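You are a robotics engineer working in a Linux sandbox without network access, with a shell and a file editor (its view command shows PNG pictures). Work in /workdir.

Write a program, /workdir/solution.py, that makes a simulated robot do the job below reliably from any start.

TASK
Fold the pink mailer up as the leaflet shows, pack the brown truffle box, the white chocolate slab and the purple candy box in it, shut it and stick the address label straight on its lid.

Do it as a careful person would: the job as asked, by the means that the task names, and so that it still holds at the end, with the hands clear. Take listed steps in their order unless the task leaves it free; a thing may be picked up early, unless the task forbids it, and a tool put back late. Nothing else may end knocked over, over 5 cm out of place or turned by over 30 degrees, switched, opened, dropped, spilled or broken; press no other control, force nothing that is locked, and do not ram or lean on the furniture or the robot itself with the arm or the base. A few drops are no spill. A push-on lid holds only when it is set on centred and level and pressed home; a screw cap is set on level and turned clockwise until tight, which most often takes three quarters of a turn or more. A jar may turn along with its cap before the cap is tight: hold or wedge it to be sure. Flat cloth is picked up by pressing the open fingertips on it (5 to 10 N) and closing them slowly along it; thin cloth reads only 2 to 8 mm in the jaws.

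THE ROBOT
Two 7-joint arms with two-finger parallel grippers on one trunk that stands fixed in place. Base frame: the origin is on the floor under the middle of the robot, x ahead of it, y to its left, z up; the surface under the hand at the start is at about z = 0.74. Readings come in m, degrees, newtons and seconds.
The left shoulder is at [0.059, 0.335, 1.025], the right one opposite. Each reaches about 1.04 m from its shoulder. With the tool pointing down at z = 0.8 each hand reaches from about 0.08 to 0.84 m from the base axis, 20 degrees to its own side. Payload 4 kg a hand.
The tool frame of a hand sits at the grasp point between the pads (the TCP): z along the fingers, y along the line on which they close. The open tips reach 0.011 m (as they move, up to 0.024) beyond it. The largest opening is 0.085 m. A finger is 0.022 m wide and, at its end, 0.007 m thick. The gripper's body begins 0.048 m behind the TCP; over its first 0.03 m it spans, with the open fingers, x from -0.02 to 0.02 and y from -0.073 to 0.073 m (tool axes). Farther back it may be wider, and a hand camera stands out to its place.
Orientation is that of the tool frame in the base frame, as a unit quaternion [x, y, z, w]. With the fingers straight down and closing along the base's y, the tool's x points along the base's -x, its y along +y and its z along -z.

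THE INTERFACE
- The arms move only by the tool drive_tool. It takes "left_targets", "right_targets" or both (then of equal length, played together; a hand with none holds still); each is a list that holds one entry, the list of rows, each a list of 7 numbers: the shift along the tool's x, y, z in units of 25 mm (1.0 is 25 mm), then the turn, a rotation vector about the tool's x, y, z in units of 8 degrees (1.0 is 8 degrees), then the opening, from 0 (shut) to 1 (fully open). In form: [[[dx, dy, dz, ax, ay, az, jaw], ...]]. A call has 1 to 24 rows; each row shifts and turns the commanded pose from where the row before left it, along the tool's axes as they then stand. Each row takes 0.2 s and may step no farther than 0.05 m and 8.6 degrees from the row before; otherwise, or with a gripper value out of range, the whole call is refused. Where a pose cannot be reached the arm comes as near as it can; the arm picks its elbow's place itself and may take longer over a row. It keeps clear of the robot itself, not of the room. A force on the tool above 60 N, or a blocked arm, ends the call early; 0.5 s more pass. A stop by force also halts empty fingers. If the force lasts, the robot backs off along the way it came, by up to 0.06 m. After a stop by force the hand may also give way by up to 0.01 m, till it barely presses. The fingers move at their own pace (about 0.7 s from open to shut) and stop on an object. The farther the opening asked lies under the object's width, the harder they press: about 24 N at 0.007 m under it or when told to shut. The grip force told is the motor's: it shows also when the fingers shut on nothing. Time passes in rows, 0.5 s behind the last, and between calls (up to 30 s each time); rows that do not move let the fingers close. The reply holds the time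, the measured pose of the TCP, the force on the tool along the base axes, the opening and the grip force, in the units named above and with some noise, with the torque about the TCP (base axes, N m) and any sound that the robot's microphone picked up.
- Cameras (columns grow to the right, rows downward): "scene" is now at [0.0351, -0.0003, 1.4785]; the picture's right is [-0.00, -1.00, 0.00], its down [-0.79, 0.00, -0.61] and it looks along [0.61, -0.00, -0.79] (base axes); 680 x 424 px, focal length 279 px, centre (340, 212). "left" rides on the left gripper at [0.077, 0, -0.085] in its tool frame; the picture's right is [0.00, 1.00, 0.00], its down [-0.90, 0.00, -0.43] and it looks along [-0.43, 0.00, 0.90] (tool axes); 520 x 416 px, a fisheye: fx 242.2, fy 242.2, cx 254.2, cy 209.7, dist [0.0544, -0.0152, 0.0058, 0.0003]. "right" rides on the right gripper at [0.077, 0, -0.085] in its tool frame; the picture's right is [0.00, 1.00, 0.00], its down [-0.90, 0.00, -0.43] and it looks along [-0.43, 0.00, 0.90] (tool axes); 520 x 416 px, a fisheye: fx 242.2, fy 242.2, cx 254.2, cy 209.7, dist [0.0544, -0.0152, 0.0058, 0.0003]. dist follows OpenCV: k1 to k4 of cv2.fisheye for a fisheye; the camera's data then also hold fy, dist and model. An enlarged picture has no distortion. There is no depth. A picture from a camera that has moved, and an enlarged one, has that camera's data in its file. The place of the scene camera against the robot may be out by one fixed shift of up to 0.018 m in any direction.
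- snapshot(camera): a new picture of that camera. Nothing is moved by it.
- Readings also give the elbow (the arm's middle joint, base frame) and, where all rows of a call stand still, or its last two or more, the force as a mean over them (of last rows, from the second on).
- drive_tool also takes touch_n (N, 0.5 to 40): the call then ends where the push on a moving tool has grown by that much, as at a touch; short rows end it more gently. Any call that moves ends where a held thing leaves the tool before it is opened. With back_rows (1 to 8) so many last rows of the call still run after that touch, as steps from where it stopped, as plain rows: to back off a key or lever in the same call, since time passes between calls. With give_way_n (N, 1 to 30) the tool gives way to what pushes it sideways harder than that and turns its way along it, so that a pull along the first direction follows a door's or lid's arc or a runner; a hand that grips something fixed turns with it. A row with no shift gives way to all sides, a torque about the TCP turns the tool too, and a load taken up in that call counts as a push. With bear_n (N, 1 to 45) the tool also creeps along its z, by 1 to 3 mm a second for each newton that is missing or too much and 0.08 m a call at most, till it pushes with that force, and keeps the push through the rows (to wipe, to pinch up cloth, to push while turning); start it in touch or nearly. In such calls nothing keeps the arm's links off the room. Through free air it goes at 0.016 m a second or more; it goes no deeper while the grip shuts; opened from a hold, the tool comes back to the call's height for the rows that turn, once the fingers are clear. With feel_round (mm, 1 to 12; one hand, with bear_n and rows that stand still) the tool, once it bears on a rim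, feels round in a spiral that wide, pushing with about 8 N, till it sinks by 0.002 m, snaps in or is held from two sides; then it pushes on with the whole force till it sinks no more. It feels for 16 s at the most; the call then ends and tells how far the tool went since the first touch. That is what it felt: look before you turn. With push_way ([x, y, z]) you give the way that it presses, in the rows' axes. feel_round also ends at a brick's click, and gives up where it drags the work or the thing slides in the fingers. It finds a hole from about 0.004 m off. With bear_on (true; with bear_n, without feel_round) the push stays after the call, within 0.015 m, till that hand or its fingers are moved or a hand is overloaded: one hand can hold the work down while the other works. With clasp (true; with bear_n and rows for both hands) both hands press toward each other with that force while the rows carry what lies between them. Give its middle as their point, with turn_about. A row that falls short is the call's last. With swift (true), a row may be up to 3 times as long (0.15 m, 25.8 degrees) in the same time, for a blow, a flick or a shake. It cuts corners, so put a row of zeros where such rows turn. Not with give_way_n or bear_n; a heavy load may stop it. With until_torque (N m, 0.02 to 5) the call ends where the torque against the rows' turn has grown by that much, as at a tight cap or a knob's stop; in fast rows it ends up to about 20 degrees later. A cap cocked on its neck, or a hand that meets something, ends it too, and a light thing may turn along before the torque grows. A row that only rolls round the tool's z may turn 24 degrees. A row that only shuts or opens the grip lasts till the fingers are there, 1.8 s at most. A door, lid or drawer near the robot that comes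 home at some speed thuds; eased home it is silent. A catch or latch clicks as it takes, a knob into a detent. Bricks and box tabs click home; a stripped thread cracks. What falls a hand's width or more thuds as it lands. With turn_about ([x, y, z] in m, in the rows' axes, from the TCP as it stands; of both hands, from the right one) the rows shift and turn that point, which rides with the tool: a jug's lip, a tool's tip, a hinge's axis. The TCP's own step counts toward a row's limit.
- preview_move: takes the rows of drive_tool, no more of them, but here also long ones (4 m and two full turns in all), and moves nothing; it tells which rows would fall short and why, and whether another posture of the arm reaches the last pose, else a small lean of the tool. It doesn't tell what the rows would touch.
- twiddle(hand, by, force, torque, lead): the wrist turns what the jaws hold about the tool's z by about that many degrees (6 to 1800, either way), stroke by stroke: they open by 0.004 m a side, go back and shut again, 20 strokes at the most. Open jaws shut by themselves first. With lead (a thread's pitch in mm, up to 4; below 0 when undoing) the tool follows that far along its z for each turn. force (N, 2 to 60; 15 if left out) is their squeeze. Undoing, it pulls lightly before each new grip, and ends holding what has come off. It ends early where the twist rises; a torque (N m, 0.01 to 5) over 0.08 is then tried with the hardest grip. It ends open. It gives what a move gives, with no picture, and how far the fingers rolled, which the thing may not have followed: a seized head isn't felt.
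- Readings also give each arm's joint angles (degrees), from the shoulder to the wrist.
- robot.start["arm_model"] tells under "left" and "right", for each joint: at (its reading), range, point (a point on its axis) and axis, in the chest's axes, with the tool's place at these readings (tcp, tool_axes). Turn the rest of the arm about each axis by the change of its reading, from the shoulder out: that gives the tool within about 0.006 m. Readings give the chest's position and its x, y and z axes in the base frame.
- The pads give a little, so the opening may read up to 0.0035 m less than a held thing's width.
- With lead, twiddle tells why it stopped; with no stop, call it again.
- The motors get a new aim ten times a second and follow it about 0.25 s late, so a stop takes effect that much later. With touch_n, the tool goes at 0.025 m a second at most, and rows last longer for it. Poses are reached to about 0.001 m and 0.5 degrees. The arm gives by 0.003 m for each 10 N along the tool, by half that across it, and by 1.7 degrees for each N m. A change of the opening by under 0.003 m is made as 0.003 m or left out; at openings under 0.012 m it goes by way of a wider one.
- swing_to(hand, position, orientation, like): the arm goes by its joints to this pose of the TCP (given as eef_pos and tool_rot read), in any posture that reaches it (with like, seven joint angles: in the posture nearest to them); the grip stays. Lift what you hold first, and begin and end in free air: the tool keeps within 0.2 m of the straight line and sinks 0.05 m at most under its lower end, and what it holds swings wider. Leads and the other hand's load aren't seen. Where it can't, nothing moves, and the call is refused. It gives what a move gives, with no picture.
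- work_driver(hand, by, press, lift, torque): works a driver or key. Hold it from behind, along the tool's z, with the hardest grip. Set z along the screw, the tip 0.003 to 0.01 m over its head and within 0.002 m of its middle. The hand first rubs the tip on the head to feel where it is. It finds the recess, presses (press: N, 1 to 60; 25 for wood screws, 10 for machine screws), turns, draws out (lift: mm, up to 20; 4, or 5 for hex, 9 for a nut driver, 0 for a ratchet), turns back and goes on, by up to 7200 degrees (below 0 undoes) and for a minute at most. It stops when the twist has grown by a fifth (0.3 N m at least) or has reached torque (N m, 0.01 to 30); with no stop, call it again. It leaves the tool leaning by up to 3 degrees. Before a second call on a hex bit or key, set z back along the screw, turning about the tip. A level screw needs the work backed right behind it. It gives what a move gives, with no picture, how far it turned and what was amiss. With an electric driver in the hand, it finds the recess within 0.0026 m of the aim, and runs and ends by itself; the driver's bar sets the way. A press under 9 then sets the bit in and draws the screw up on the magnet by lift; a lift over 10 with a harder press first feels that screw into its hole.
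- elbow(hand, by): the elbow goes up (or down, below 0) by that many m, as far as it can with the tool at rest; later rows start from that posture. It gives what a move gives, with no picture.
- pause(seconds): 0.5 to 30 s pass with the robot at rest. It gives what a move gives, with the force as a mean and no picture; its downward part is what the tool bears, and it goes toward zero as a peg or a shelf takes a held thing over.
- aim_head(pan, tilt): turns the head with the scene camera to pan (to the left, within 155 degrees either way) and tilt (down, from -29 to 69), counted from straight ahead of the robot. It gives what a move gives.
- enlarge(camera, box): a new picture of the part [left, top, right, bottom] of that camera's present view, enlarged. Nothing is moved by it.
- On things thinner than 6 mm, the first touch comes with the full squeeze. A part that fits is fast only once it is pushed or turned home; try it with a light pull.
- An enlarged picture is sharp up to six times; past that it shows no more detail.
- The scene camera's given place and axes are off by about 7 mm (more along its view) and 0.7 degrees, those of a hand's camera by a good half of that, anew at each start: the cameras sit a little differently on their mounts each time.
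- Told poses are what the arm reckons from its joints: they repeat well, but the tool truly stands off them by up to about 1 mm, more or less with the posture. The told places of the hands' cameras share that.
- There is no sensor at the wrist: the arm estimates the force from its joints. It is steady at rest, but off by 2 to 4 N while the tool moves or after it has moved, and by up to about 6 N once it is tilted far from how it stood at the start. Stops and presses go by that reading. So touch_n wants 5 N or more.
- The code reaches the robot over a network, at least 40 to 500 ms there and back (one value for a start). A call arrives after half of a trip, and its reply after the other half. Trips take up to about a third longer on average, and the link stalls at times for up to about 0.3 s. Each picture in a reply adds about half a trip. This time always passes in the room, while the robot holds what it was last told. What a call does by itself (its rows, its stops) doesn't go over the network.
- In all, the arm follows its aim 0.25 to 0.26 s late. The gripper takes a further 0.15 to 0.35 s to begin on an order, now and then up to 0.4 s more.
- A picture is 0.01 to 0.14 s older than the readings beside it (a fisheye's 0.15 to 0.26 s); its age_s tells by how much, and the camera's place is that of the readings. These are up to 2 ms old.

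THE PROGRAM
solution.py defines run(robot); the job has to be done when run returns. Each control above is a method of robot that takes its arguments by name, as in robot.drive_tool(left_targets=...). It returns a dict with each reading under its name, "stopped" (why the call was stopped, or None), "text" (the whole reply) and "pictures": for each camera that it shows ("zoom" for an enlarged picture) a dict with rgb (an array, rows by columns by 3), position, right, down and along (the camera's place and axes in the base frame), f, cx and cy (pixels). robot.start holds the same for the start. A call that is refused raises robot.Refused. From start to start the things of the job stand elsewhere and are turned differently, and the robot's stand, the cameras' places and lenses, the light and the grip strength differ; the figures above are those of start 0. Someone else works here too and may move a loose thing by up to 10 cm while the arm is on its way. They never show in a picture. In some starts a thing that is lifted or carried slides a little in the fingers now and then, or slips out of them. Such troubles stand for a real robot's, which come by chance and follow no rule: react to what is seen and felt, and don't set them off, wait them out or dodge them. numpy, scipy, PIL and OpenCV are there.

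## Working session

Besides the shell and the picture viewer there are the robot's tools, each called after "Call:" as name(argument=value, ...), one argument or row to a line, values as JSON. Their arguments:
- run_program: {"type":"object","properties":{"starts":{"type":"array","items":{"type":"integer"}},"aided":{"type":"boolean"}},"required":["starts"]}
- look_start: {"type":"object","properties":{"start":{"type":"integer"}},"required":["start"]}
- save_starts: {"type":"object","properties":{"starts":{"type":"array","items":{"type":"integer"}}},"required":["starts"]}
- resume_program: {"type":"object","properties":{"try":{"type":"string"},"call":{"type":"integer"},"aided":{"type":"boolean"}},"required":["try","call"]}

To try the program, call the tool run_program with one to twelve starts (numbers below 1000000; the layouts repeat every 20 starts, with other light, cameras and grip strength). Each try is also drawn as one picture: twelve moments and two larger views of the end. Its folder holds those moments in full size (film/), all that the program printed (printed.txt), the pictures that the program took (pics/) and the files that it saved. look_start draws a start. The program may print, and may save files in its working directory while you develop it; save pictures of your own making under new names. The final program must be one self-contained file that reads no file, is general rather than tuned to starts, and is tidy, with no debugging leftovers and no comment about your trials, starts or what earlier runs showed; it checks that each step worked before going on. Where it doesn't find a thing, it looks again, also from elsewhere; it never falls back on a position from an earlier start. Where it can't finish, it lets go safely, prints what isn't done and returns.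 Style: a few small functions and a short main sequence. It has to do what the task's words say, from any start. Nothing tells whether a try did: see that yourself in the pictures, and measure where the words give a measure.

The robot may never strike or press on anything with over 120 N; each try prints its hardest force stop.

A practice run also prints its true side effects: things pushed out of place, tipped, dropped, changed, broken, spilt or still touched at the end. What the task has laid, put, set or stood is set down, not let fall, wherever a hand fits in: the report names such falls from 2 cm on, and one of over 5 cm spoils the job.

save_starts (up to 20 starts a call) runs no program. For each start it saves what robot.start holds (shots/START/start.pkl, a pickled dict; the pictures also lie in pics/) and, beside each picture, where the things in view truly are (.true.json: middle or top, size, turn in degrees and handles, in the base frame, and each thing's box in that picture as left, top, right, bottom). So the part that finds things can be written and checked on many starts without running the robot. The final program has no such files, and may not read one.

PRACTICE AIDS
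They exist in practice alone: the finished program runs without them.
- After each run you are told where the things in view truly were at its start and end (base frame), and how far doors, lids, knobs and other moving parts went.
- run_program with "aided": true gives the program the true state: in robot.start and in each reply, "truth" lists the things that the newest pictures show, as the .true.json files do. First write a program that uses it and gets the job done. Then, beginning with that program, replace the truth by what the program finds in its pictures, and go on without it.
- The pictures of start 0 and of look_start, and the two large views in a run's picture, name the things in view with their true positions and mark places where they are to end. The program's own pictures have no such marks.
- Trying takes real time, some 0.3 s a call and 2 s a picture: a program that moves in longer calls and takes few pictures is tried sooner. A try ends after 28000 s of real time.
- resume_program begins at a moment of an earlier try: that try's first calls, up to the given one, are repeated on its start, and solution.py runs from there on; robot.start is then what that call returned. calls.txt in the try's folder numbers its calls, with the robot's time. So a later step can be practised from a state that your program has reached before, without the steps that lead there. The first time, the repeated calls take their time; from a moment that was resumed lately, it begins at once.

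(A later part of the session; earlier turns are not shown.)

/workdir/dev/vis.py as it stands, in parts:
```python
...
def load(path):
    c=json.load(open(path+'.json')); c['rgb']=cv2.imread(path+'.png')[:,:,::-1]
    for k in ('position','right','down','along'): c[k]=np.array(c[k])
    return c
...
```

Call:
run_program(
  starts=[11,19,4,18],
  aided=true,
)

```text
start 11: the program ran to its end; ended at 320 s after 120 calls; force stops 0; side effects: none; picture: runs/040_start11/film.png
truly, at the start (base frame, m): pink mailer middle [0.426, -0.143, 0.749], turned -50.0 degrees; brown truffle box middle [0.445, 0.264, 0.757], turned 51.0 degrees; pink mailer inside top [0.429, -0.14, 0.751], turned -50.0 degrees; white chocolate slab middle [0.294, 0.257, 0.756], turned -83.0 degrees; purple candy box middle [0.598, 0.162, 0.757], turned 147.0 degrees; address label middle [0.413, -0.44, 0.824], turned -90.0 degrees; pink mailer right outer wall middle [0.506, -0.239, 0.749], turned to 0.0 degrees (shut 90.0, open 0.0); pink mailer right back ear middle [0.566, -0.176, 0.749], turned to 0.0 degrees (shut 90.0, open 0.0); pink mailer right wall top middle [0.528, -0.266, 0.749], turned to -0.0 degrees (shut 90.0, open 0.0); pink mailer right inner wall middle [0.55, -0.292, 0.749], turned to -0.0 degrees (shut 90.0, open 0.0); parcel board middle [0.46, -0.12, 0.744], turned -90.0 degrees; pink mailer back wall middle [0.494, -0.086, 0.749], turned to -0.0 degrees (shut 90.0, open 0.0); pink mailer right front ear middle [0.433, -0.287, 0.749], turned to -0.0 degrees (shut 90.0, open 0.0); pink mailer front wall middle [0.359, -0.199, 0.749], turned to 0.0 degrees (shut 90.0, open 0.0); pink mailer right lid wing middle [0.628, -0.112, 0.749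], turned to 0.0 degrees (shut 90.0, open 0.0); pink mailer lid middle [0.56, -0.031, 0.749], turned to 0.0 degrees (shut 90.0, open 0.0)
truly, at the end (base frame, m): pink mailer middle [0.472, -0.118, 0.749], turned -90.0 degrees; brown truffle box middle [0.474, -0.175, 0.76], turned -1.0 degrees; pink mailer inside top [0.476, -0.118, 0.751], turned -90.0 degrees; white chocolate slab middle [0.48, -0.06, 0.759], turned 175.0 degrees; purple candy box middle [0.477, -0.117, 0.76], turned 0.0 degrees; address label middle [0.414, -0.44, 0.823], turned -90.0 degrees; pink mailer tuck flap middle [0.525, -0.118, 0.95], turned to 12.1 degrees (shut 90.0, open 0.0); pink mailer lid middle [0.53, -0.118, 0.867], turned to -0.1 degrees (shut 90.0, open 0.0); pink mailer left lid wing middle [0.531, -0.013, 0.868], turned to 0.1 degrees (shut 90.0, open 0.0); pink mailer right lid wing middle [0.529, -0.224, 0.868], turned to 0.0 degrees (shut 90.0, open 0.0); pink mailer left wall top middle [0.473, -0.028, 0.813], turned to 83.1 degrees (shut 90.0, open 0.0); pink mailer right wall top middle [0.472, -0.208, 0.812], turned to 92.8 degrees (shut 90.0, open 0.0); pink mailer back wall middle [0.529, -0.118, 0.781], turned to 89.4 degrees (shut 90.0, open 0.0); pink mailer front wall middle [0.416, -0.118, 0.781], turned to 89.6 degrees (shut 90.0, open 0.0); pink mailer left inner wall middle [0.473, -0.032, 0.782], turned to 96.2 degrees (shut 90.0, open 0.0); pink mailer right inner wall middle [0.472, -0.204, 0.781], turned to 86.5 degrees (shut 90.0, open 0.0)
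truly, parts that move: pink mailer right outer wall turns from 90 (shut) to 0 (open) degrees: 0 at the start, -0.1 to 90.4 on the way, 89.6 at the end; pink mailer right back ear turns from 90 (shut) to 0 (open) degrees: 0 at the start, -39.2 to 169.6 on the way, 89.5 at the end; pink mailer right wall top turns from 90 (shut) to 0 (open) degrees: -0 at the start, -0 to 99 on the way, 92.8 at the end; pink mailer right inner wall turns from 90 (shut) to 0 (open) degrees: -0 at the start, -0 to 109 on the way, 86.5 at the end; pink mailer back wall turns from 90 (shut) to 0 (open) degrees: -0 at the start, -0 to 162.4 on the way, 89.4 at the end; pink mailer right front ear turns from 90 (shut) to 0 (open) degrees: -0 at the start, -0 to 160.1 on the way, 89.5 at the end; pink mailer front wall turns from 90 (shut) to 0 (open) degrees: 0 at the start, 0 to 89.7 on the way, 89.6 at the end; pink mailer right lid wing turns from 90 (shut) to 0 (open) degrees: 0 at the start, 0 to 0.1 on the way, 0 at the end

start 19: the program ran to its end; ended at 301 s after 122 calls; force stops 0; side effects: none; picture: runs/040_start19/film.png
truly, at the start (base frame, m): pink mailer middle [0.589, -0.028, 0.749], turned -150.0 degrees; brown truffle box middle [0.62, 0.182, 0.757], turned -171.0 degrees; pink mailer inside top [0.591, -0.031, 0.751], turned -150.0 degrees; white chocolate slab middle [0.416, 0.208, 0.756], turned 63.0 degrees; purple candy box middle [0.716, 0.26, 0.757], turned 149.0 degrees; address label middle [0.563, -0.44, 0.824], turned -90.0 degrees; pink mailer right inner wall middle [0.42, -0.123, 0.749], turned to -0.0 degrees (shut 90.0, open 0.0); pink mailer right wall top middle [0.45, -0.107, 0.749], turned to -0.0 degrees (shut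 90.0, open 0.0); pink mailer right outer wall middle [0.48, -0.089, 0.749], turned to 0.0 degrees (shut 90.0, open 0.0); pink mailer right back ear middle [0.532, -0.16, 0.749], turned to 0.0 degrees (shut 90.0, open 0.0); pink mailer front wall middle [0.546, 0.049, 0.749], turned to 0.0 degrees (shut 90.0, open 0.0); pink mailer left front ear middle [0.646, 0.104, 0.749], turned to -0.0 degrees (shut 90.0, open 0.0); pink mailer right front ear middle [0.446, -0.009, 0.749], turned to -0.0 degrees (shut 90.0, open 0.0); pink mailer right lid wing middle [0.584, -0.232, 0.749], turned to 0.0 degrees (shut 90.0, open 0.0); parcel board middle [0.61, -0.12, 0.744], turned -90.0 degrees; pink mailer back wall middle [0.632, -0.104, 0.749], turned to -0.0 degrees (shut 90.0, open 0.0)
truly, at the end (base frame, m): pink mailer middle [0.47, -0.12, 0.749], turned -90.0 degrees; brown truffle box middle [0.474, -0.178, 0.76], turned 179.0 degrees; pink mailer inside top [0.474, -0.12, 0.751], turned -90.0 degrees; white chocolate slab middle [0.479, -0.063, 0.759], turned -6.0 degrees; purple candy box middle [0.475, -0.12, 0.76], turned -180.0 degrees; address label middle [0.563, -0.44, 0.823], turned -90.0 degrees; pink mailer tuck flap middle [0.524, -0.12, 0.95], turned to 11.4 degrees (shut 90.0, open 0.0); pink mailer lid middle [0.528, -0.12, 0.867], turned to -0.1 degrees (shut 90.0, open 0.0); pink mailer left lid wing middle [0.528, -0.014, 0.868], turned to 0.3 degrees (shut 90.0, open 0.0); pink mailer right lid wing middle [0.528, -0.225, 0.868], turned to 0.1 degrees (shut 90.0, open 0.0); pink mailer left wall top middle [0.47, -0.029, 0.813], turned to 82.4 degrees (shut 90.0, open 0.0); pink mailer right wall top middle [0.47, -0.21, 0.813], turned to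 90.2 degrees (shut 90.0, open 0.0); pink mailer back wall middle [0.527, -0.12, 0.781], turned to 89.3 degrees (shut 90.0, open 0.0); pink mailer front wall middle [0.414, -0.12, 0.781], turned to 89.4 degrees (shut 90.0, open 0.0); pink mailer left inner wall middle [0.47, -0.033, 0.782], turned to 96.9 degrees (shut 90.0, open 0.0); pink mailer right inner wall middle [0.47, -0.206, 0.781], turned to 89.2 degrees (shut 90.0, open 0.0)
truly, parts that move: pink mailer right inner wall turns from 90 (shut) to 0 (open) degrees: -0 at the start, -0 to 109.1 on the way, 89.2 at the end; pink mailer right wall top turns from 90 (shut) to 0 (open) degrees: -0 at the start, -0 to 98.7 on the way, 90.2 at the end; pink mailer right outer wall turns from 90 (shut) to 0 (open) degrees: 0 at the start, -0.1 to 90.4 on the way, 89.6 at the end; pink mailer right back ear turns from 90 (shut) to 0 (open) degrees: 0 at the start, -36.9 to 168.2 on the way, 89.5 at the end; pink mailer front wall turns from 90 (shut) to 0 (open) degrees: 0 at the start, 0 to 103.4 on the way, 89.4 at the end; pink mailer left front ear turns from 90 (shut) to 0 (open) degrees: -0 at the start, -0 to 158.3 on the way, 89.5 at the end; pink mailer right front ear turns from 90 (shut) to 0 (open) degrees: -0 at the start, -0 to 157.2 on the way, 89.5 at the end; pink mailer right lid wing turns from 90 (shut) to 0 (open) degrees: 0 at the start, 0 to 0.1 on the way, 0.1 at the end

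start 4: the program ran to its end; ended at 335 s after 120 calls; force stops 0; side effects: none; picture: runs/040_start4/film.png
truly, at the start (base frame, m): pink mailer middle [0.465, -0.02, 0.749], turned -90.0 degrees; brown truffle box middle [0.53, 0.318, 0.757], turned -133.0 degrees; pink mailer inside top [0.469, -0.02, 0.751], turned -90.0 degrees; white chocolate slab middle [0.688, 0.226, 0.756], turned 98.0 degrees; purple candy box middle [0.64, 0.358, 0.757], turned 137.0 degrees; address label middle [0.513, -0.34, 0.824], turned -90.0 degrees; pink mailer right back ear middle [0.552, -0.135, 0.749], turned to 0.0 degrees (shut 90.0, open 0.0); pink mailer right outer wall middle [0.465, -0.145, 0.749], turned to 0.0 degrees (shut 90.0, open 0.0); pink mailer right wall top middle [0.465, -0.18, 0.749], turned to -0.0 degrees (shut 90.0, open 0.0); pink mailer right inner wall middle [0.465, -0.214, 0.749], turned to -0.0 degrees (shut 90.0, open 0.0); pink mailer right lid wing middle [0.64, -0.125, 0.749], turned to 0.0 degrees (shut 90.0, open 0.0); pink mailer back wall middle [0.553, -0.02, 0.749], turned to -0.0 degrees (shut 90.0, open 0.0); label feeder middle [0.571, -0.34, 0.785], turned -90.0 degrees; pink mailer right front ear middle [0.378, -0.135, 0.749], turned to -0.0 degrees (shut 90.0, open 0.0); parcel board middle [0.56, -0.02, 0.744], turned -90.0 degrees; pink mailer lid middle [0.639, -0.02, 0.749], turned to 0.0 degrees (shut 90.0, open 0.0)
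truly, at the end (base frame, m): pink mailer middle [0.472, -0.017, 0.749], turned -90.0 degrees; brown truffle box middle [0.459, 0.189, 0.757], turned 180.0 degrees; pink mailer inside top [0.476, -0.017, 0.751], turned -90.0 degrees; white chocolate slab middle [0.478, 0.041, 0.759], turned -6.0 degrees; purple candy box middle [0.478, -0.016, 0.76], turned 0.0 degrees; address label middle [0.513, -0.34, 0.823], turned -90.0 degrees; pink mailer tuck flap middle [0.526, -0.017, 0.95], turned to 11.5 degrees (shut 90.0, open 0.0); pink mailer lid middle [0.53, -0.017, 0.867], turned to -0.2 degrees (shut 90.0, open 0.0); pink mailer left lid wing middle [0.53, 0.088, 0.868], turned to 0.1 degrees (shut 90.0, open 0.0); pink mailer right lid wing middle [0.531, -0.122, 0.868], turned to 0.1 degrees (shut 90.0, open 0.0); pink mailer left wall top middle [0.472, 0.073, 0.813], turned to 85.4 degrees (shut 90.0, open 0.0); pink mailer right wall top middle [0.473, -0.108, 0.812], turned to 93.6 degrees (shut 90.0, open 0.0); pink mailer back wall middle [0.529, -0.017, 0.781], turned to 89.3 degrees (shut 90.0, open 0.0); pink mailer front wall middle [0.416, -0.017, 0.781], turned to 89.7 degrees (shut 90.0, open 0.0); pink mailer left inner wall middle [0.472, 0.069, 0.782], turned to 93.9 degrees (shut 90.0, open 0.0); pink mailer left outer wall middle [0.472, 0.076, 0.781], turned to 89.6 degrees (shut 90.0, open 0.0)
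truly, parts that move: pink mailer right back ear turns from 90 (shut) to 0 (open) degrees: 0 at the start, -39.4 to 171.4 on the way, 89.5 at the end; pink mailer right outer wall turns from 90 (shut) to 0 (open) degrees: 0 at the start, -0.1 to 90.4 on the way, 89.6 at the end; pink mailer right wall top turns from 90 (shut) to 0 (open) degrees: -0 at the start, -0 to 98.7 on the way, 93.6 at the end; pink mailer right inner wall turns from 90 (shut) to 0 (open) degrees: -0 at the start, -0 to 109.1 on the way, 85.8 at the end; pink mailer right lid wing turns from 90 (shut) to 0 (open) degrees: 0 at the start, 0 to 0.1 on the way, 0.1 at the end; pink mailer back wall turns from 90 (shut) to 0 (open) degrees: -0 at the start, -0.1 to 162.3 on the way, 89.3 at the end; pink mailer right front ear turns from 90 (shut) to 0 (open) degrees: -0 at the start, -0 to 157.6 on the way, 89.5 at the end; pink mailer lid turns from 90 (shut) to 0 (open) degrees: 0 at the start, -1 to 5.8 on the way, -0.2 at the end

start 18: the program ran to its end; ended at 292 s after 120 calls; force stops 0; side effects: post truffle was dropped, not set down; post bark was dropped, not set down; brown truffle box was let fall 10 cm into its place; white chocolate slab was let fall 6 cm into its place; picture: runs/040_start18/film.png
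truly, at the start (base frame, m): pink mailer middle [0.415, -0.02, 0.749], turned -90.0 degrees; brown truffle box middle [0.588, 0.259, 0.757], turned -90.0 degrees; pink mailer inside top [0.419, -0.02, 0.751], turned -90.0 degrees; white chocolate slab middle [0.55, 0.359, 0.756], turned -143.0 degrees; purple candy box middle [0.652, 0.23, 0.757], turned 101.0 degrees; address label middle [0.463, -0.34, 0.824], turned -90.0 degrees; pink mailer right outer wall middle [0.415, -0.145, 0.749], turned to 0.0 degrees (shut 90.0, open 0.0); pink mailer right back ear middle [0.502, -0.135, 0.749], turned to 0.0 degrees (shut 90.0, open 0.0); pink mailer back wall middle [0.503, -0.02, 0.749], turned to -0.0 degrees (shut 90.0, open 0.0); pink mailer right wall top middle [0.415, -0.18, 0.749], turned to -0.0 degrees (shut 90.0, open 0.0); parcel board middle [0.51, -0.02, 0.744], turned -90.0 degrees; pink mailer right inner wall middle [0.415, -0.214, 0.749], turned to -0.0 degrees (shut 90.0, open 0.0); pink mailer right front ear middle [0.328, -0.135, 0.749], turned to -0.0 degrees (shut 90.0, open 0.0); pink mailer front wall middle [0.327, -0.02, 0.749], turned to 0.0 degrees (shut 90.0, open 0.0); pink mailer right lid wing middle [0.59, -0.125, 0.749], turned to 0.0 degrees (shut 90.0, open 0.0); pink mailer lid middle [0.589, -0.02, 0.749], turned to 0.0 degrees (shut 90.0, open 0.0)
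truly, at the end (base frame, m): pink mailer middle [0.47, -0.018, 0.749], turned -90.0 degrees; brown truffle box middle [0.594, 0.254, 0.757], turned -93.0 degrees; pink mailer inside top [0.474, -0.018, 0.751], turned -90.0 degrees; white chocolate slab middle [0.546, 0.354, 0.756], turned -146.0 degrees; purple candy box middle [0.474, -0.016, 0.76], turned 0.0 degrees; address label middle [0.463, -0.34, 0.823], turned -90.0 degrees; pink mailer tuck flap middle [0.524, -0.018, 0.95], turned to 11.9 degrees (shut 90.0, open 0.0); pink mailer lid middle [0.528, -0.018, 0.867], turned to -0.2 degrees (shut 90.0, open 0.0); pink mailer left lid wing middle [0.528, 0.088, 0.868], turned to 0.1 degrees (shut 90.0, open 0.0); pink mailer right lid wing middle [0.528, -0.123, 0.868], turned to 0.1 degrees (shut 90.0, open 0.0); pink mailer left wall top middle [0.47, 0.073, 0.813], turned to 84.8 degrees (shut 90.0, open 0.0); pink mailer right wall top middle [0.47, -0.108, 0.812], turned to 92.8 degrees (shut 90.0, open 0.0); pink mailer back wall middle [0.527, -0.018, 0.781], turned to 89.3 degrees (shut 90.0, open 0.0); pink mailer front wall middle [0.413, -0.018, 0.781], turned to 89.3 degrees (shut 90.0, open 0.0); pink mailer left inner wall middle [0.47, 0.069, 0.782], turned to 94.5 degrees (shut 90.0, open 0.0); pink mailer left outer wall middle [0.47, 0.076, 0.781], turned to 89.6 degrees (shut 90.0, open 0.0)
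truly, parts that move: pink mailer right outer wall turns from 90 (shut) to 0 (open) degrees: 0 at the start, -0.1 to 90.4 on the way, 89.6 at the end; pink mailer right back ear turns from 90 (shut) to 0 (open) degrees: 0 at the start, -39.7 to 172 on the way, 89.5 at the end; pink mailer back wall turns from 90 (shut) to 0 (open) degrees: -0 at the start, -0.1 to 162.7 on the way, 89.3 at the end; pink mailer right wall top turns from 90 (shut) to 0 (open) degrees: -0 at the start, -0 to 98.9 on the way, 92.8 at the end; pink mailer right inner wall turns from 90 (shut) to 0 (open) degrees: -0 at the start, -0 to 109.3 on the way, 86.5 at the end; pink mailer right front ear turns from 90 (shut) to 0 (open) degrees: -0 at the start, -0 to 155.9 on the way, 89.5 at the end; pink mailer front wall turns from 90 (shut) to 0 (open) degrees: 0 at the start, 0 to 89.3 on the way, 89.3 at the end; pink mailer right lid wing turns from 90 (shut) to 0 (open) degrees: 0 at the start, 0 to 0.2 on the way, 0.1 at the end
```

```bash
cd /workdir; for s in 11 19 4 18; do echo "== $s"; grep -E "^(NOTE|rest |down|squeeze|palm|astride|end|open|took|set|items|packed)" runs/040_start$s/log.txt | cut -c1-190; done
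```

```text
== 11
rest     t89 l 136,48,79 F0,-0,-1 w0.0 r -15,149,7 F-2,-3,44 w0.0 | d-3,-2,2 y-1 BW=94 LBE=-39 TF=12
down     t153 l -22,79,16 F1,-2,1 w34.7 | d1,-0,1 y0 BW=82 FW=89 LBE=89 LFE=89 LIW=76 LOW=88 LWT=77
squeeze  t156 l -21,91,22 F0,3,-3 w9.1 | d1,-0,2 y0 FW=90 LBE=90 LFE=90 LIW=111 LOW=90 LWT=69 bw~83
NOTE t164 heard: click, click []
palm     t164 l 27,90,16 F-5,5,48 w10.9 | d1,-0,1 y0 BW=83 FW=89 LBE=90 LFE=90 LIW=97 LOW=90 LWT=84
astride  t168 l -27,91,26 F0,1,1 w9.6 r -56,-46,38 F3,-4,22 w2.9 | d1,-0,2 y0 FW=90 LBE=90 LFE=90 LIW=96 LOW=90 LWT=84 bw~88
down     t222 r -21,-78,14 F3,-0,4 w35.2 | d0,0,1 y0 LFE=90 LIW=96 LOW=90 LWT=84 RBE=92 RFE=90 RIW=53 ROW=90 RWT=99
squeeze  t225 r -20,-90,22 F3,-3,8 w9.1 | d0,0,1 y0 LFE=90 LIW=96 LOW=90 LWT=84 RBE=90 RFE=90 RIW=109 ROW=90 RWT=71
NOTE t231 heard: click, click []
palm     t231 r 29,-89,16 F-2,-11,53 w12.0 | d0,0,1 y0 LFE=90 LIW=96 LOW=90 LWT=84 RBE=90 RFE=90 RIW=86 ROW=90 RWT=94
end      t247 l -41,180,130 F0,-0,-0 w0.0 r 48,-279,221 F2,-1,4 w0.0 | d1,3,1 y0 LBE=90 LFE=90 LIW=96 LOW=90 LWT=83 TF=12 bw~89
open     t249 l 15,3,184 F1,-0,0 w85.1 r 48,-279,221 F1,-1,1 w0.0 | d1,3,1 y0 BW=89 FW=90 LIW=96 LWT=83 RIW=86 RWT=93 TF=12
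took     t256 l -26,386,7 F2,-1,1 w40.0 | d1,3,1 y0 LFE=90 LOW=90 LWT=83 RBE=90 ROW=90 RWT=93 TF=12 bw~89
set      t264 l 3,-18,10 F0,-2,4 w40.0 | d0,0,1 y0 BW=89 FW=90 LIW=96 RBE=90 RFE=90 RIW=86 ROW=90 RWT=93
items [('truffle', 2, -56, 11, -1, 0), ('chocolate', -177, 375, 7, -83, 0), ('candy', 127, 280, 8, -33, 0)] box [0. 0. 1.] 0.0
took     t278 | d0,0,1 y0 LFE=90 RBE=90 RFE=90 RIW=86 ROW=90 RWT=93 TF=12 bw~89
set      t287 l 5,19,10 F0,0,6 w39.7 | d0,0,1 y0 BW=89 FW=90 LBE=90 LFE=90 LIW=96 LOW=90 LWT=83 RFE=90 RIW=86
items [('truffle', 2, -56, 11, -1, 0), ('chocolate', 8, 57, 10, -5, 0), ('candy', 127, 280, 8, -33, 0)] box [0. 0. 1.] 0.0
took     t303 l 125,281,6 F1,-0,-1 w41.9 | d0,0,1 y0 LBE=90 LFE=90 LIW=96 LOW=90 LWT=83 RWT=93 bw~89
set      t314 l 4,2,9 F1,-1,5 w41.9 | d0,0,1 y0 BW=89 FW=90 LFE=90 LIW=96 LOW=90 LWT=83 RFE=90 RIW=86 ROW=90
items [('truffle', 2, -57, 11, -1, 0), ('chocolate', 8, 58, 10, -5, 0), ('candy', 5, 1, 11, 0, 0)] box [0. 0. 1.] 0.0
packed   t320 l 14,4,183 F-0,-1,-0 w84.8 r 47,-282,221 F0,-1,2 w0.0 | d0,0,1 y0 BW=89 FW=90 LIW=96 LWT=83 RIW=86 RWT=93 TF=12
items [('truffle', 2, -57, 11, -1, 0), ('chocolate', 8, 58, 10, -5, 0), ('candy', 5, 1, 11, 0, 0)] box [0. 0. 1.] 0.0
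== 19
rest     t81 l 135,52,81 F0,-1,-1 w0.0 r -13,148,7 F-1,3,35 w0.0 | d-2,-1,2 y-1 BW=93 LBE=-37 TF=11
down     t138 l -20,77,16 F-1,0,4 w35.3 | d0,0,1 y0 BW=81 FW=89 LBE=89 LFE=90 LIW=94 LOW=89 LWT=58
squeeze  t141 l -20,90,22 F-1,2,-6 w9.3 | d0,0,2 y0 tilt1 BW=81 FW=89 LBE=90 LFE=90 LIW=121 LOW=90 LWT=58
palm     t148 l 30,90,19 F-6,5,48 w9.6 | d0,0,1 y0 BW=82 FW=89 LBE=90 LFE=90 LIW=114 LOW=90 LWT=66
palm     t151 l 30,90,17 F-8,6,45 w9.6 | d0,1,1 y0 BW=82 FW=89 LBE=90 LFE=90 LIW=105 LOW=90 LWT=75
palm     t154 l 30,90,18 F-7,7,48 w10.5 | d0,1,1 y0 BW=83 FW=89 LBE=90 LFE=90 LIW=109 LOW=90 LWT=70
NOTE t157 heard: click, click []
palm     t157 l 30,90,17 F-7,6,45 w9.6 | d0,1,1 y0 BW=83 FW=89 LBE=90 LFE=90 LIW=98 LOW=90 LWT=82
astride  t161 l -26,91,27 F-1,2,0 w9.6 r -57,-46,39 F1,-3,22 w2.8 | d0,1,1 y0 BW=88 FW=89 LBE=90 LFE=90 LIW=97 LOW=90 LWT=84
down     t214 r -20,-79,15 F-1,3,1 w34.7 | d0,0,2 y0 LBE=90 LFE=90 LIW=97 LOW=90 LWT=83 RBE=91 RFE=90 RIW=55 ROW=90 RWT=99
squeeze  t216 r -19,-90,22 F-1,-1,-2 w9.3 | d0,0,1 y0 LBE=90 LFE=90 LIW=97 LOW=90 LWT=84 RBE=90 RFE=90 RIW=109 ROW=90 RWT=71
NOTE t222 heard: click, click []
palm     t222 r 30,-89,16 F-9,-8,51 w11.2 | d0,-1,1 y0 LBE=90 LFE=90 LIW=97 LOW=90 LWT=84 RBE=90 RFE=90 RIW=86 ROW=90 RWT=94
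end      t235 l -40,179,130 F1,-2,1 w0.0 r 51,-279,222 F1,2,-2 w0.0 | d0,1,1 y0 FW=89 LBE=90 LFE=90 LIW=97 LOW=90 LWT=82 TF=11 bw~89
open     t238 l 16,2,184 F-1,0,-0 w85.3 r 50,-279,222 F1,1,-2 w0.0 | d0,1,1 y0 BW=89 FW=89 LIW=97 LWT=82 RIW=89 RWT=90 TF=11
took     t243 l 150,302,6 F-1,-2,0 w40.0 | d0,1,1 y0 LBE=90 LFE=90 LIW=97 LOW=90 LWT=82 RWT=90 TF=11 bw~89
set      t250 l 5,-19,13 F-1,0,8 w40.0 | d0,0,1 y0 BW=89 FW=89 LIW=97 LOW=90 RBE=90 RFE=90 RIW=89 ROW=90 RWT=90
items [('truffle', 4, -56, 11, -1, 0), ('chocolate', -54, 328, 7, 63, 0), ('candy', 246, 380, 8, -31, 0)] box [0. 0. 1.] 0.0
took     t264 l -54,327,7 F-2,-2,1 w39.1 | d0,0,1 y0 LBE=90 LFE=90 LIW=97 LOW=90 LWT=82 RWT=90 TF=11 bw~89
set      t272 l 6,17,10 F-1,-0,2 w39.1 | d0,0,1 y0 BW=89 FW=89 LBE=90 LFE=90 LIW=97 LOW=90 LWT=82 RIW=89 ROW=90
items [('truffle', 4, -56, 11, -1, 0), ('chocolate', 9, 56, 10, -6, 0), ('candy', 246, 380, 8, -31, 0)] box [0. 0. 1.] 0.0
took     t286 | d0,0,1 y0 RBE=90 RFE=90 RIW=89 ROW=90 RWT=90 TF=11 bw~89
set      t295 l 5,-0,9 F-0,-0,2 w41.8 | d0,0,1 y0 BW=89 FW=89 LFE=90 LIW=97 LOW=90 RBE=90 RFE=90 RIW=89 ROW=90 RWT=90
items [('truffle', 4, -58, 11, -1, 0), ('chocolate', 9, 57, 10, -6, 0), ('candy', 5, 0, 11, 0, 0)] box [0. 0. 1.] 0.0
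packed   t301 l 16,3,185 F-0,-2,0 w84.9 r 50,-280,222 F4,2,1 w0.0 | d0,0,1 y0 BW=89 FW=89 LIW=97 LWT=82 RIW=89 RWT=90 TF=11
items [('truffle', 4, -58, 11, -1, 0), ('chocolate', 9, 57, 10, -6, 0), ('candy', 5, 0, 11, 0, 0)] box [0. 0. 1.] 0.0
== 4
rest     t91 l 137,49,82 F-4,5,2 w0.0 r -11,145,7 F-1,-0,31 w0.0 | d-2,-2,2 y-1 BW=95 LBE=-39 TF=12
down     t156 l -19,78,14 F-0,-1,2 w33.1 | d0,0,1 y0 BW=82 FW=89 LBE=92 LFE=90 LIW=77 LOW=90 LWT=77
squeeze  t159 l -19,91,21 F-1,-1,-0 w9.3 | d1,-0,2 y0 BW=82 FW=89 LBE=90 LFE=90 LIW=111 LOW=90 LWT=69
NOTE t166 heard: click, click []
palm     t166 l 30,90,16 F-13,3,57 w9.9 | d1,-0,1 y0 BW=83 FW=89 LBE=90 LFE=90 LIW=95 LOW=90 LWT=86
astride  t173 l -25,91,24 F1,4,1 w9.6 r -56,-50,39 F2,1,21 w2.9 | d1,-0,2 y0 BW=88 FW=90 LBE=90 LFE=90 LIW=94 LOW=90 LWT=86
down     t229 r -19,-78,15 F-1,1,0 w35.7 | d0,0,1 y0 LBE=90 LFE=90 LIW=94 LOW=90 LWT=86 RBE=93 RFE=90 RIW=53 ROW=90 RWT=99
squeeze  t232 r -19,-90,23 F-2,-4,1 w9.3 | d0,-1,2 y0 LBE=90 LFE=90 LIW=94 LOW=90 LWT=87 RBE=90 RFE=90 RIW=109 ROW=90 RWT=71
NOTE t238 heard: click, click []
palm     t238 r 31,-89,16 F-7,-9,44 w11.9 | d1,-1,1 y0 LBE=90 LFE=90 LIW=94 LOW=90 LWT=87 RBE=90 RFE=90 RIW=86 ROW=90 RWT=94
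end      t254 l -40,180,128 F-2,-2,1 w0.0 | d0,3,1 y0 FW=90 LBE=90 LFE=90 LIW=94 LOW=90 LWT=85 TF=12 bw~89
open     t257 l 17,3,182 F-0,-2,1 w84.7 | d0,3,1 y0 BW=89 FW=90 LIW=94 LWT=85 RIW=86 RWT=94 TF=12
took     t264 l 59,338,6 F1,0,0 w40.0 | d0,3,1 y0 BW=89 LBE=90 LFE=90 LIW=94 LOW=90 LWT=85
NOTE t269 heard: thud | stopped in row 10 (left hand): the held thing left the tool; the commanded pose is now the measured one []
set      t272 l 5,-18,8 F0,-3,2 w31.3 | d0,0,1 y0 BW=89 FW=90 LIW=94 RBE=90 RFE=90 RIW=86 ROW=90 RWT=94
items [('truffle', -13, 206, 8, 0, 0), ('chocolate', 216, 243, 7, -82, 0), ('candy', 168, 375, 8, -43, 0)] box [0. 0. 1.] 0.0
took     t288 l 216,244,6 F-2,-0,-0 w39.1 | d0,0,1 y0 BW=89 LBE=90 LFE=90 LIW=94 LOW=90 LWT=85
set      t297 l 5,19,9 F-1,0,3 w39.1 | d0,0,1 y0 BW=89 FW=90 LBE=90 LFE=90 LIW=94 LOW=90 LWT=85 RIW=86
items [('truffle', -13, 206, 8, 0, 0), ('chocolate', 7, 55, 10, -5, 0), ('candy', 168, 375, 8, -43, 0)] box [0. 0. 1.] 0.0
took     t315 | d0,0,1 y0 LBE=90 LIW=94 LOW=90 LWT=85 RWT=94 bw~89
set      t328 l 6,1,10 F2,-2,4 w42.0 | d0,0,1 y0 BW=89 FW=90 LBE=90 LFE=90 LIW=94 LOW=90 LWT=85 RIW=86 ROW=90
items [('truffle', -13, 206, 8, 0, 0), ('chocolate', 6, 58, 10, -6, 0), ('candy', 6, 1, 11, 0, 0)] box [0. 0. 1.] 0.0
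packed   t334 l 15,4,183 F1,-2,0 w84.7 | d0,0,1 y0 BW=89 FW=90 LBE=90 LIW=94 LWT=85 RWT=94 TF=12
items [('truffle', -13, 206, 8, 0, 0), ('chocolate', 6, 58, 10, -6, 0), ('candy', 6, 1, 11, 0, 0)] box [0. 0. 1.] 0.0
== 18
rest     t80 l 136,49,79 F-0,1,2 w0.0 r -14,147,7 F-3,1,39 w0.0 | d-1,-3,2 y-1 BW=94 LBE=-40 TF=12
down     t139 l -20,80,15 F0,-4,3 w35.4 | d0,0,1 y0 BW=82 FW=88 LBE=89 LFE=89 LIW=94 LOW=88 LWT=61
squeeze  t142 l -20,90,28 F-1,-3,10 w9.2 | d0,0,1 y0 BW=82 FW=88 LBE=90 LFE=90 LIW=121 LOW=90 LWT=58
palm     t148 l 30,90,17 F-9,-3,53 w9.9 | d0,0,1 y0 BW=82 FW=88 LBE=90 LFE=90 LIW=105 LOW=90 LWT=75
NOTE t151 heard: click, click []
palm     t151 l 30,90,17 F-10,-0,53 w9.5 | d0,0,1 y0 BW=83 FW=88 LBE=90 LFE=90 LIW=95 LOW=90 LWT=85
astride  t157 l -25,90,25 F-1,-0,1 w9.5 r -58,-47,40 F2,-2,26 w3.1 | d0,1,2 y0 BW=88 FW=88 LBE=90 LFE=90 LIW=95 LOW=90 LWT=86
down     t207 r -20,-78,14 F1,2,2 w35.4 | d1,0,1 y0 LBE=90 LFE=90 LIW=95 LOW=90 LWT=86 RBE=93 RFE=90 RIW=54 ROW=90 RWT=99
squeeze  t210 r -20,-90,22 F-0,-2,1 w9.2 | d1,-1,2 y0 tilt1 LBE=90 LFE=90 LIW=94 LOW=90 LWT=86 RBE=90 RFE=90 RIW=109 ROW=90 RWT=71
NOTE t215 heard: click, click []
palm     t215 r 31,-90,16 F-6,-14,48 w11.9 | d1,-1,1 y0 LFE=90 LIW=94 LOW=90 LWT=86 RBE=90 RFE=90 RIW=86 ROW=90 RWT=94
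end      t228 l -41,181,129 F0,-2,0 w0.0 | d0,1,1 y0 FW=89 LBE=90 LFE=90 LIW=94 LOW=90 LWT=85 TF=12 bw~89
open     t230 l 15,4,183 F1,0,2 w84.7 | d0,1,1 y0 BW=89 FW=89 LIW=94 LWT=85 RIW=86 RWT=93 TF=12
took     t236 l 118,279,6 F2,-0,2 w40.1 | d0,1,1 y0 BW=89 LBE=90 LFE=90 LIW=94 LOW=90 LWT=85
NOTE t237 stopped in row 4 (left hand): the held thing left the tool; the commanded pose is now the measured one []
set      t245 l 5,-18,8 F0,0,2 w33.3 | d0,0,1 y0 BW=89 FW=89 LIW=94 RBE=90 RFE=90 RIW=86 ROW=90 RWT=93
items [('truffle', 124, 272, 8, 87, 0), ('chocolate', 80, 377, 7, 37, 0), ('candy', 183, 248, 8, -79, 0)] box [0. 0. 1.] 0.0
took     t257 l 80,377,7 F0,0,2 w39.4 | d0,0,1 y0 LBE=90 LFE=90 LIW=94 LOW=90 LWT=85 bw~89
NOTE t258 stopped in row 4 (left hand): the held thing left the tool; the commanded pose is now the measured one []
set      t264 l 5,18,8 F-0,-0,2 w30.9 | d0,0,1 y0 BW=89 FW=89 LBE=90 LFE=90 LIW=94 LOW=90 LWT=85 RIW=86
items [('truffle', 124, 272, 8, 87, 0), ('chocolate', 76, 372, 7, 34, 0), ('candy', 183, 248, 8, -79, 0)] box [0. 0. 1.] 0.0
took     t277 l 182,249,7 F1,1,0 w42.2 | d0,0,1 y0 BW=89 LBE=90 LFE=90 LIW=94 LOW=90 LWT=85
set      t286 l 5,2,9 F-1,-1,4 w42.2 | d0,0,1 y0 BW=89 FW=89 LBE=90 LFE=90 LIW=94 LOW=90 LWT=85 RIW=86 ROW=90
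items [('truffle', 124, 272, 8, 87, 0), ('chocolate', 76, 372, 7, 34, 0), ('candy', 4, 2, 11, 0, 0)] box [0. 0. 1.] 0.0
packed   t292 l 15,5,184 F0,-1,2 w85.3 | d0,0,1 y0 BW=89 FW=89 LBE=90 LIW=94 LWT=85 RWT=93 TF=12
items [('truffle', 124, 272, 8, 87, 0), ('chocolate', 76, 372, 7, 34, 0), ('candy', 4, 2, 11, 0, 0)] box [0. 0. 1.] 0.0
```

```bash
cd /workdir
python3 - <<'E'
import pickle,numpy as np
from PIL import Image
ims=[]
for s,t in ((18,'item0'),(18,'item1'),(18,'held2'),(11,'held0'),(11,'open'),(11,'packed')):
    d=pickle.load(open(f'runs/040_start{s}/view_{t}.pkl','rb')); ims.append(Image.fromarray(d['pic']['rgb']))
c=Image.new('RGB',(520*3,416*2))
for i,m in enumerate(ims): c.paste(m,(i%3*520,i//3*416))
c.save('pics/s.png')
for s in (11,19,4,18):
  for t in ('held0','held1','held2'):
    r=pickle.load(open(f'runs/040_start{s}/view_{t}.pkl','rb'))['read']; print(s,t,r['left_gripper_width'],r['left_gripper_force'],r['left_contact_force'])
E
sed -n 86,100p runs/040_start18/calls.txt; sed -n 72,84p runs/040_start18/joints.txt
```

```text
11 held0 0.04 28.3 [0.9, -0.6, 0.7]
11 held1 0.0397 27.5 [1.9, -1.4, 0.7]
11 held2 0.0419 28.2 [0.6, -0.7, -0.5]
19 held0 0.04 34.4 [-0.1, -1.6, -0.6]
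19 held1 0.0391 25.6 [-0.9, -0.4, -0.4]
19 held2 0.0418 34.4 [-0.6, -1.1, -0.1]
4 held0 0.0313 0.0 [-2.2, -3.7, 0.7]
4 held1 0.0391 24.8 [0.4, -0.6, 1.0]
4 held2 0.042 25.0 [0.4, 0.2, -0.5]
18 held0 0.0333 0.0 [-0.4, 0.0, 1.1]
18 held1 0.0309 0.1 [-0.7, -2.3, 0.4]
18 held2 0.0422 22.7 [1.1, -0.5, 1.6]
86 229.8 s drive_tool
87 229.8 s snapshot
88 232.7 s drive_tool
89 232.7 s snapshot
90 235.9 s drive_tool
91 237.4 s drive_tool
92 242.9 s drive_tool
93 243.0 s snapshot
94 245.1 s drive_tool
95 247.1 s drive_tool
96 248.9 s drive_tool
97 250.7 s drive_tool
98 252.2 s drive_tool
99 254.0 s drive_tool
100 254.0 s snapshot
211.8 [14, 33, -20, 125, 54, 20, 102] [6, 70, -78, 110, 93, 82, 61]
215.3 [15, 33, -20, 125, 55, 20, 102] [17, 71, -66, 119, 111, 90, 40]
217.2 [15, 33, -20, 125, 55, 20, 102] [5, 70, -81, 108, 85, 80, 65]
219.2 [15, 33, -20, 125, 55, 20, 102] [4, 63, -88, 106, 76, 86, 68]
220.5 [15, 33, -20, 125, 55, 20, 102] [-29, 71, -106, 120, 72, 75, 62]
222.4 [15, 33, -20, 125, 54, 20, 102] [-49, 52, -88, 84, 52, 92, 10]
223.8 [23, 38, -24, 112, 48, 31, 98] [-49, 52, -88, 85, 52, 92, 10]
226.3 [17, 29, -34, 110, 37, 43, 107] [-49, 52, -88, 85, 52, 92, 10]
227.9 [-29, 29, -52, 117, 9, 35, 136] [-49, 52, -88, 85, 52, 92, 10]
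229.8 [20, 42, -38, 71, 25, 75, 114] [-49, 52, -88, 85, 52, 92, 10]
232.7 [36, 43, 36, 79, -11, 66, 88] [-49, 52, -88, 85, 52, 92, 10]
235.9 [34, 53, 32, 85, -15, 51, 88] [-49, 52, -88, 85, 52, 92, 10]
237.4 [35, 43, 36, 79, -11, 66, 87] [-49, 52, -88, 85, 52, 92, 10]
```

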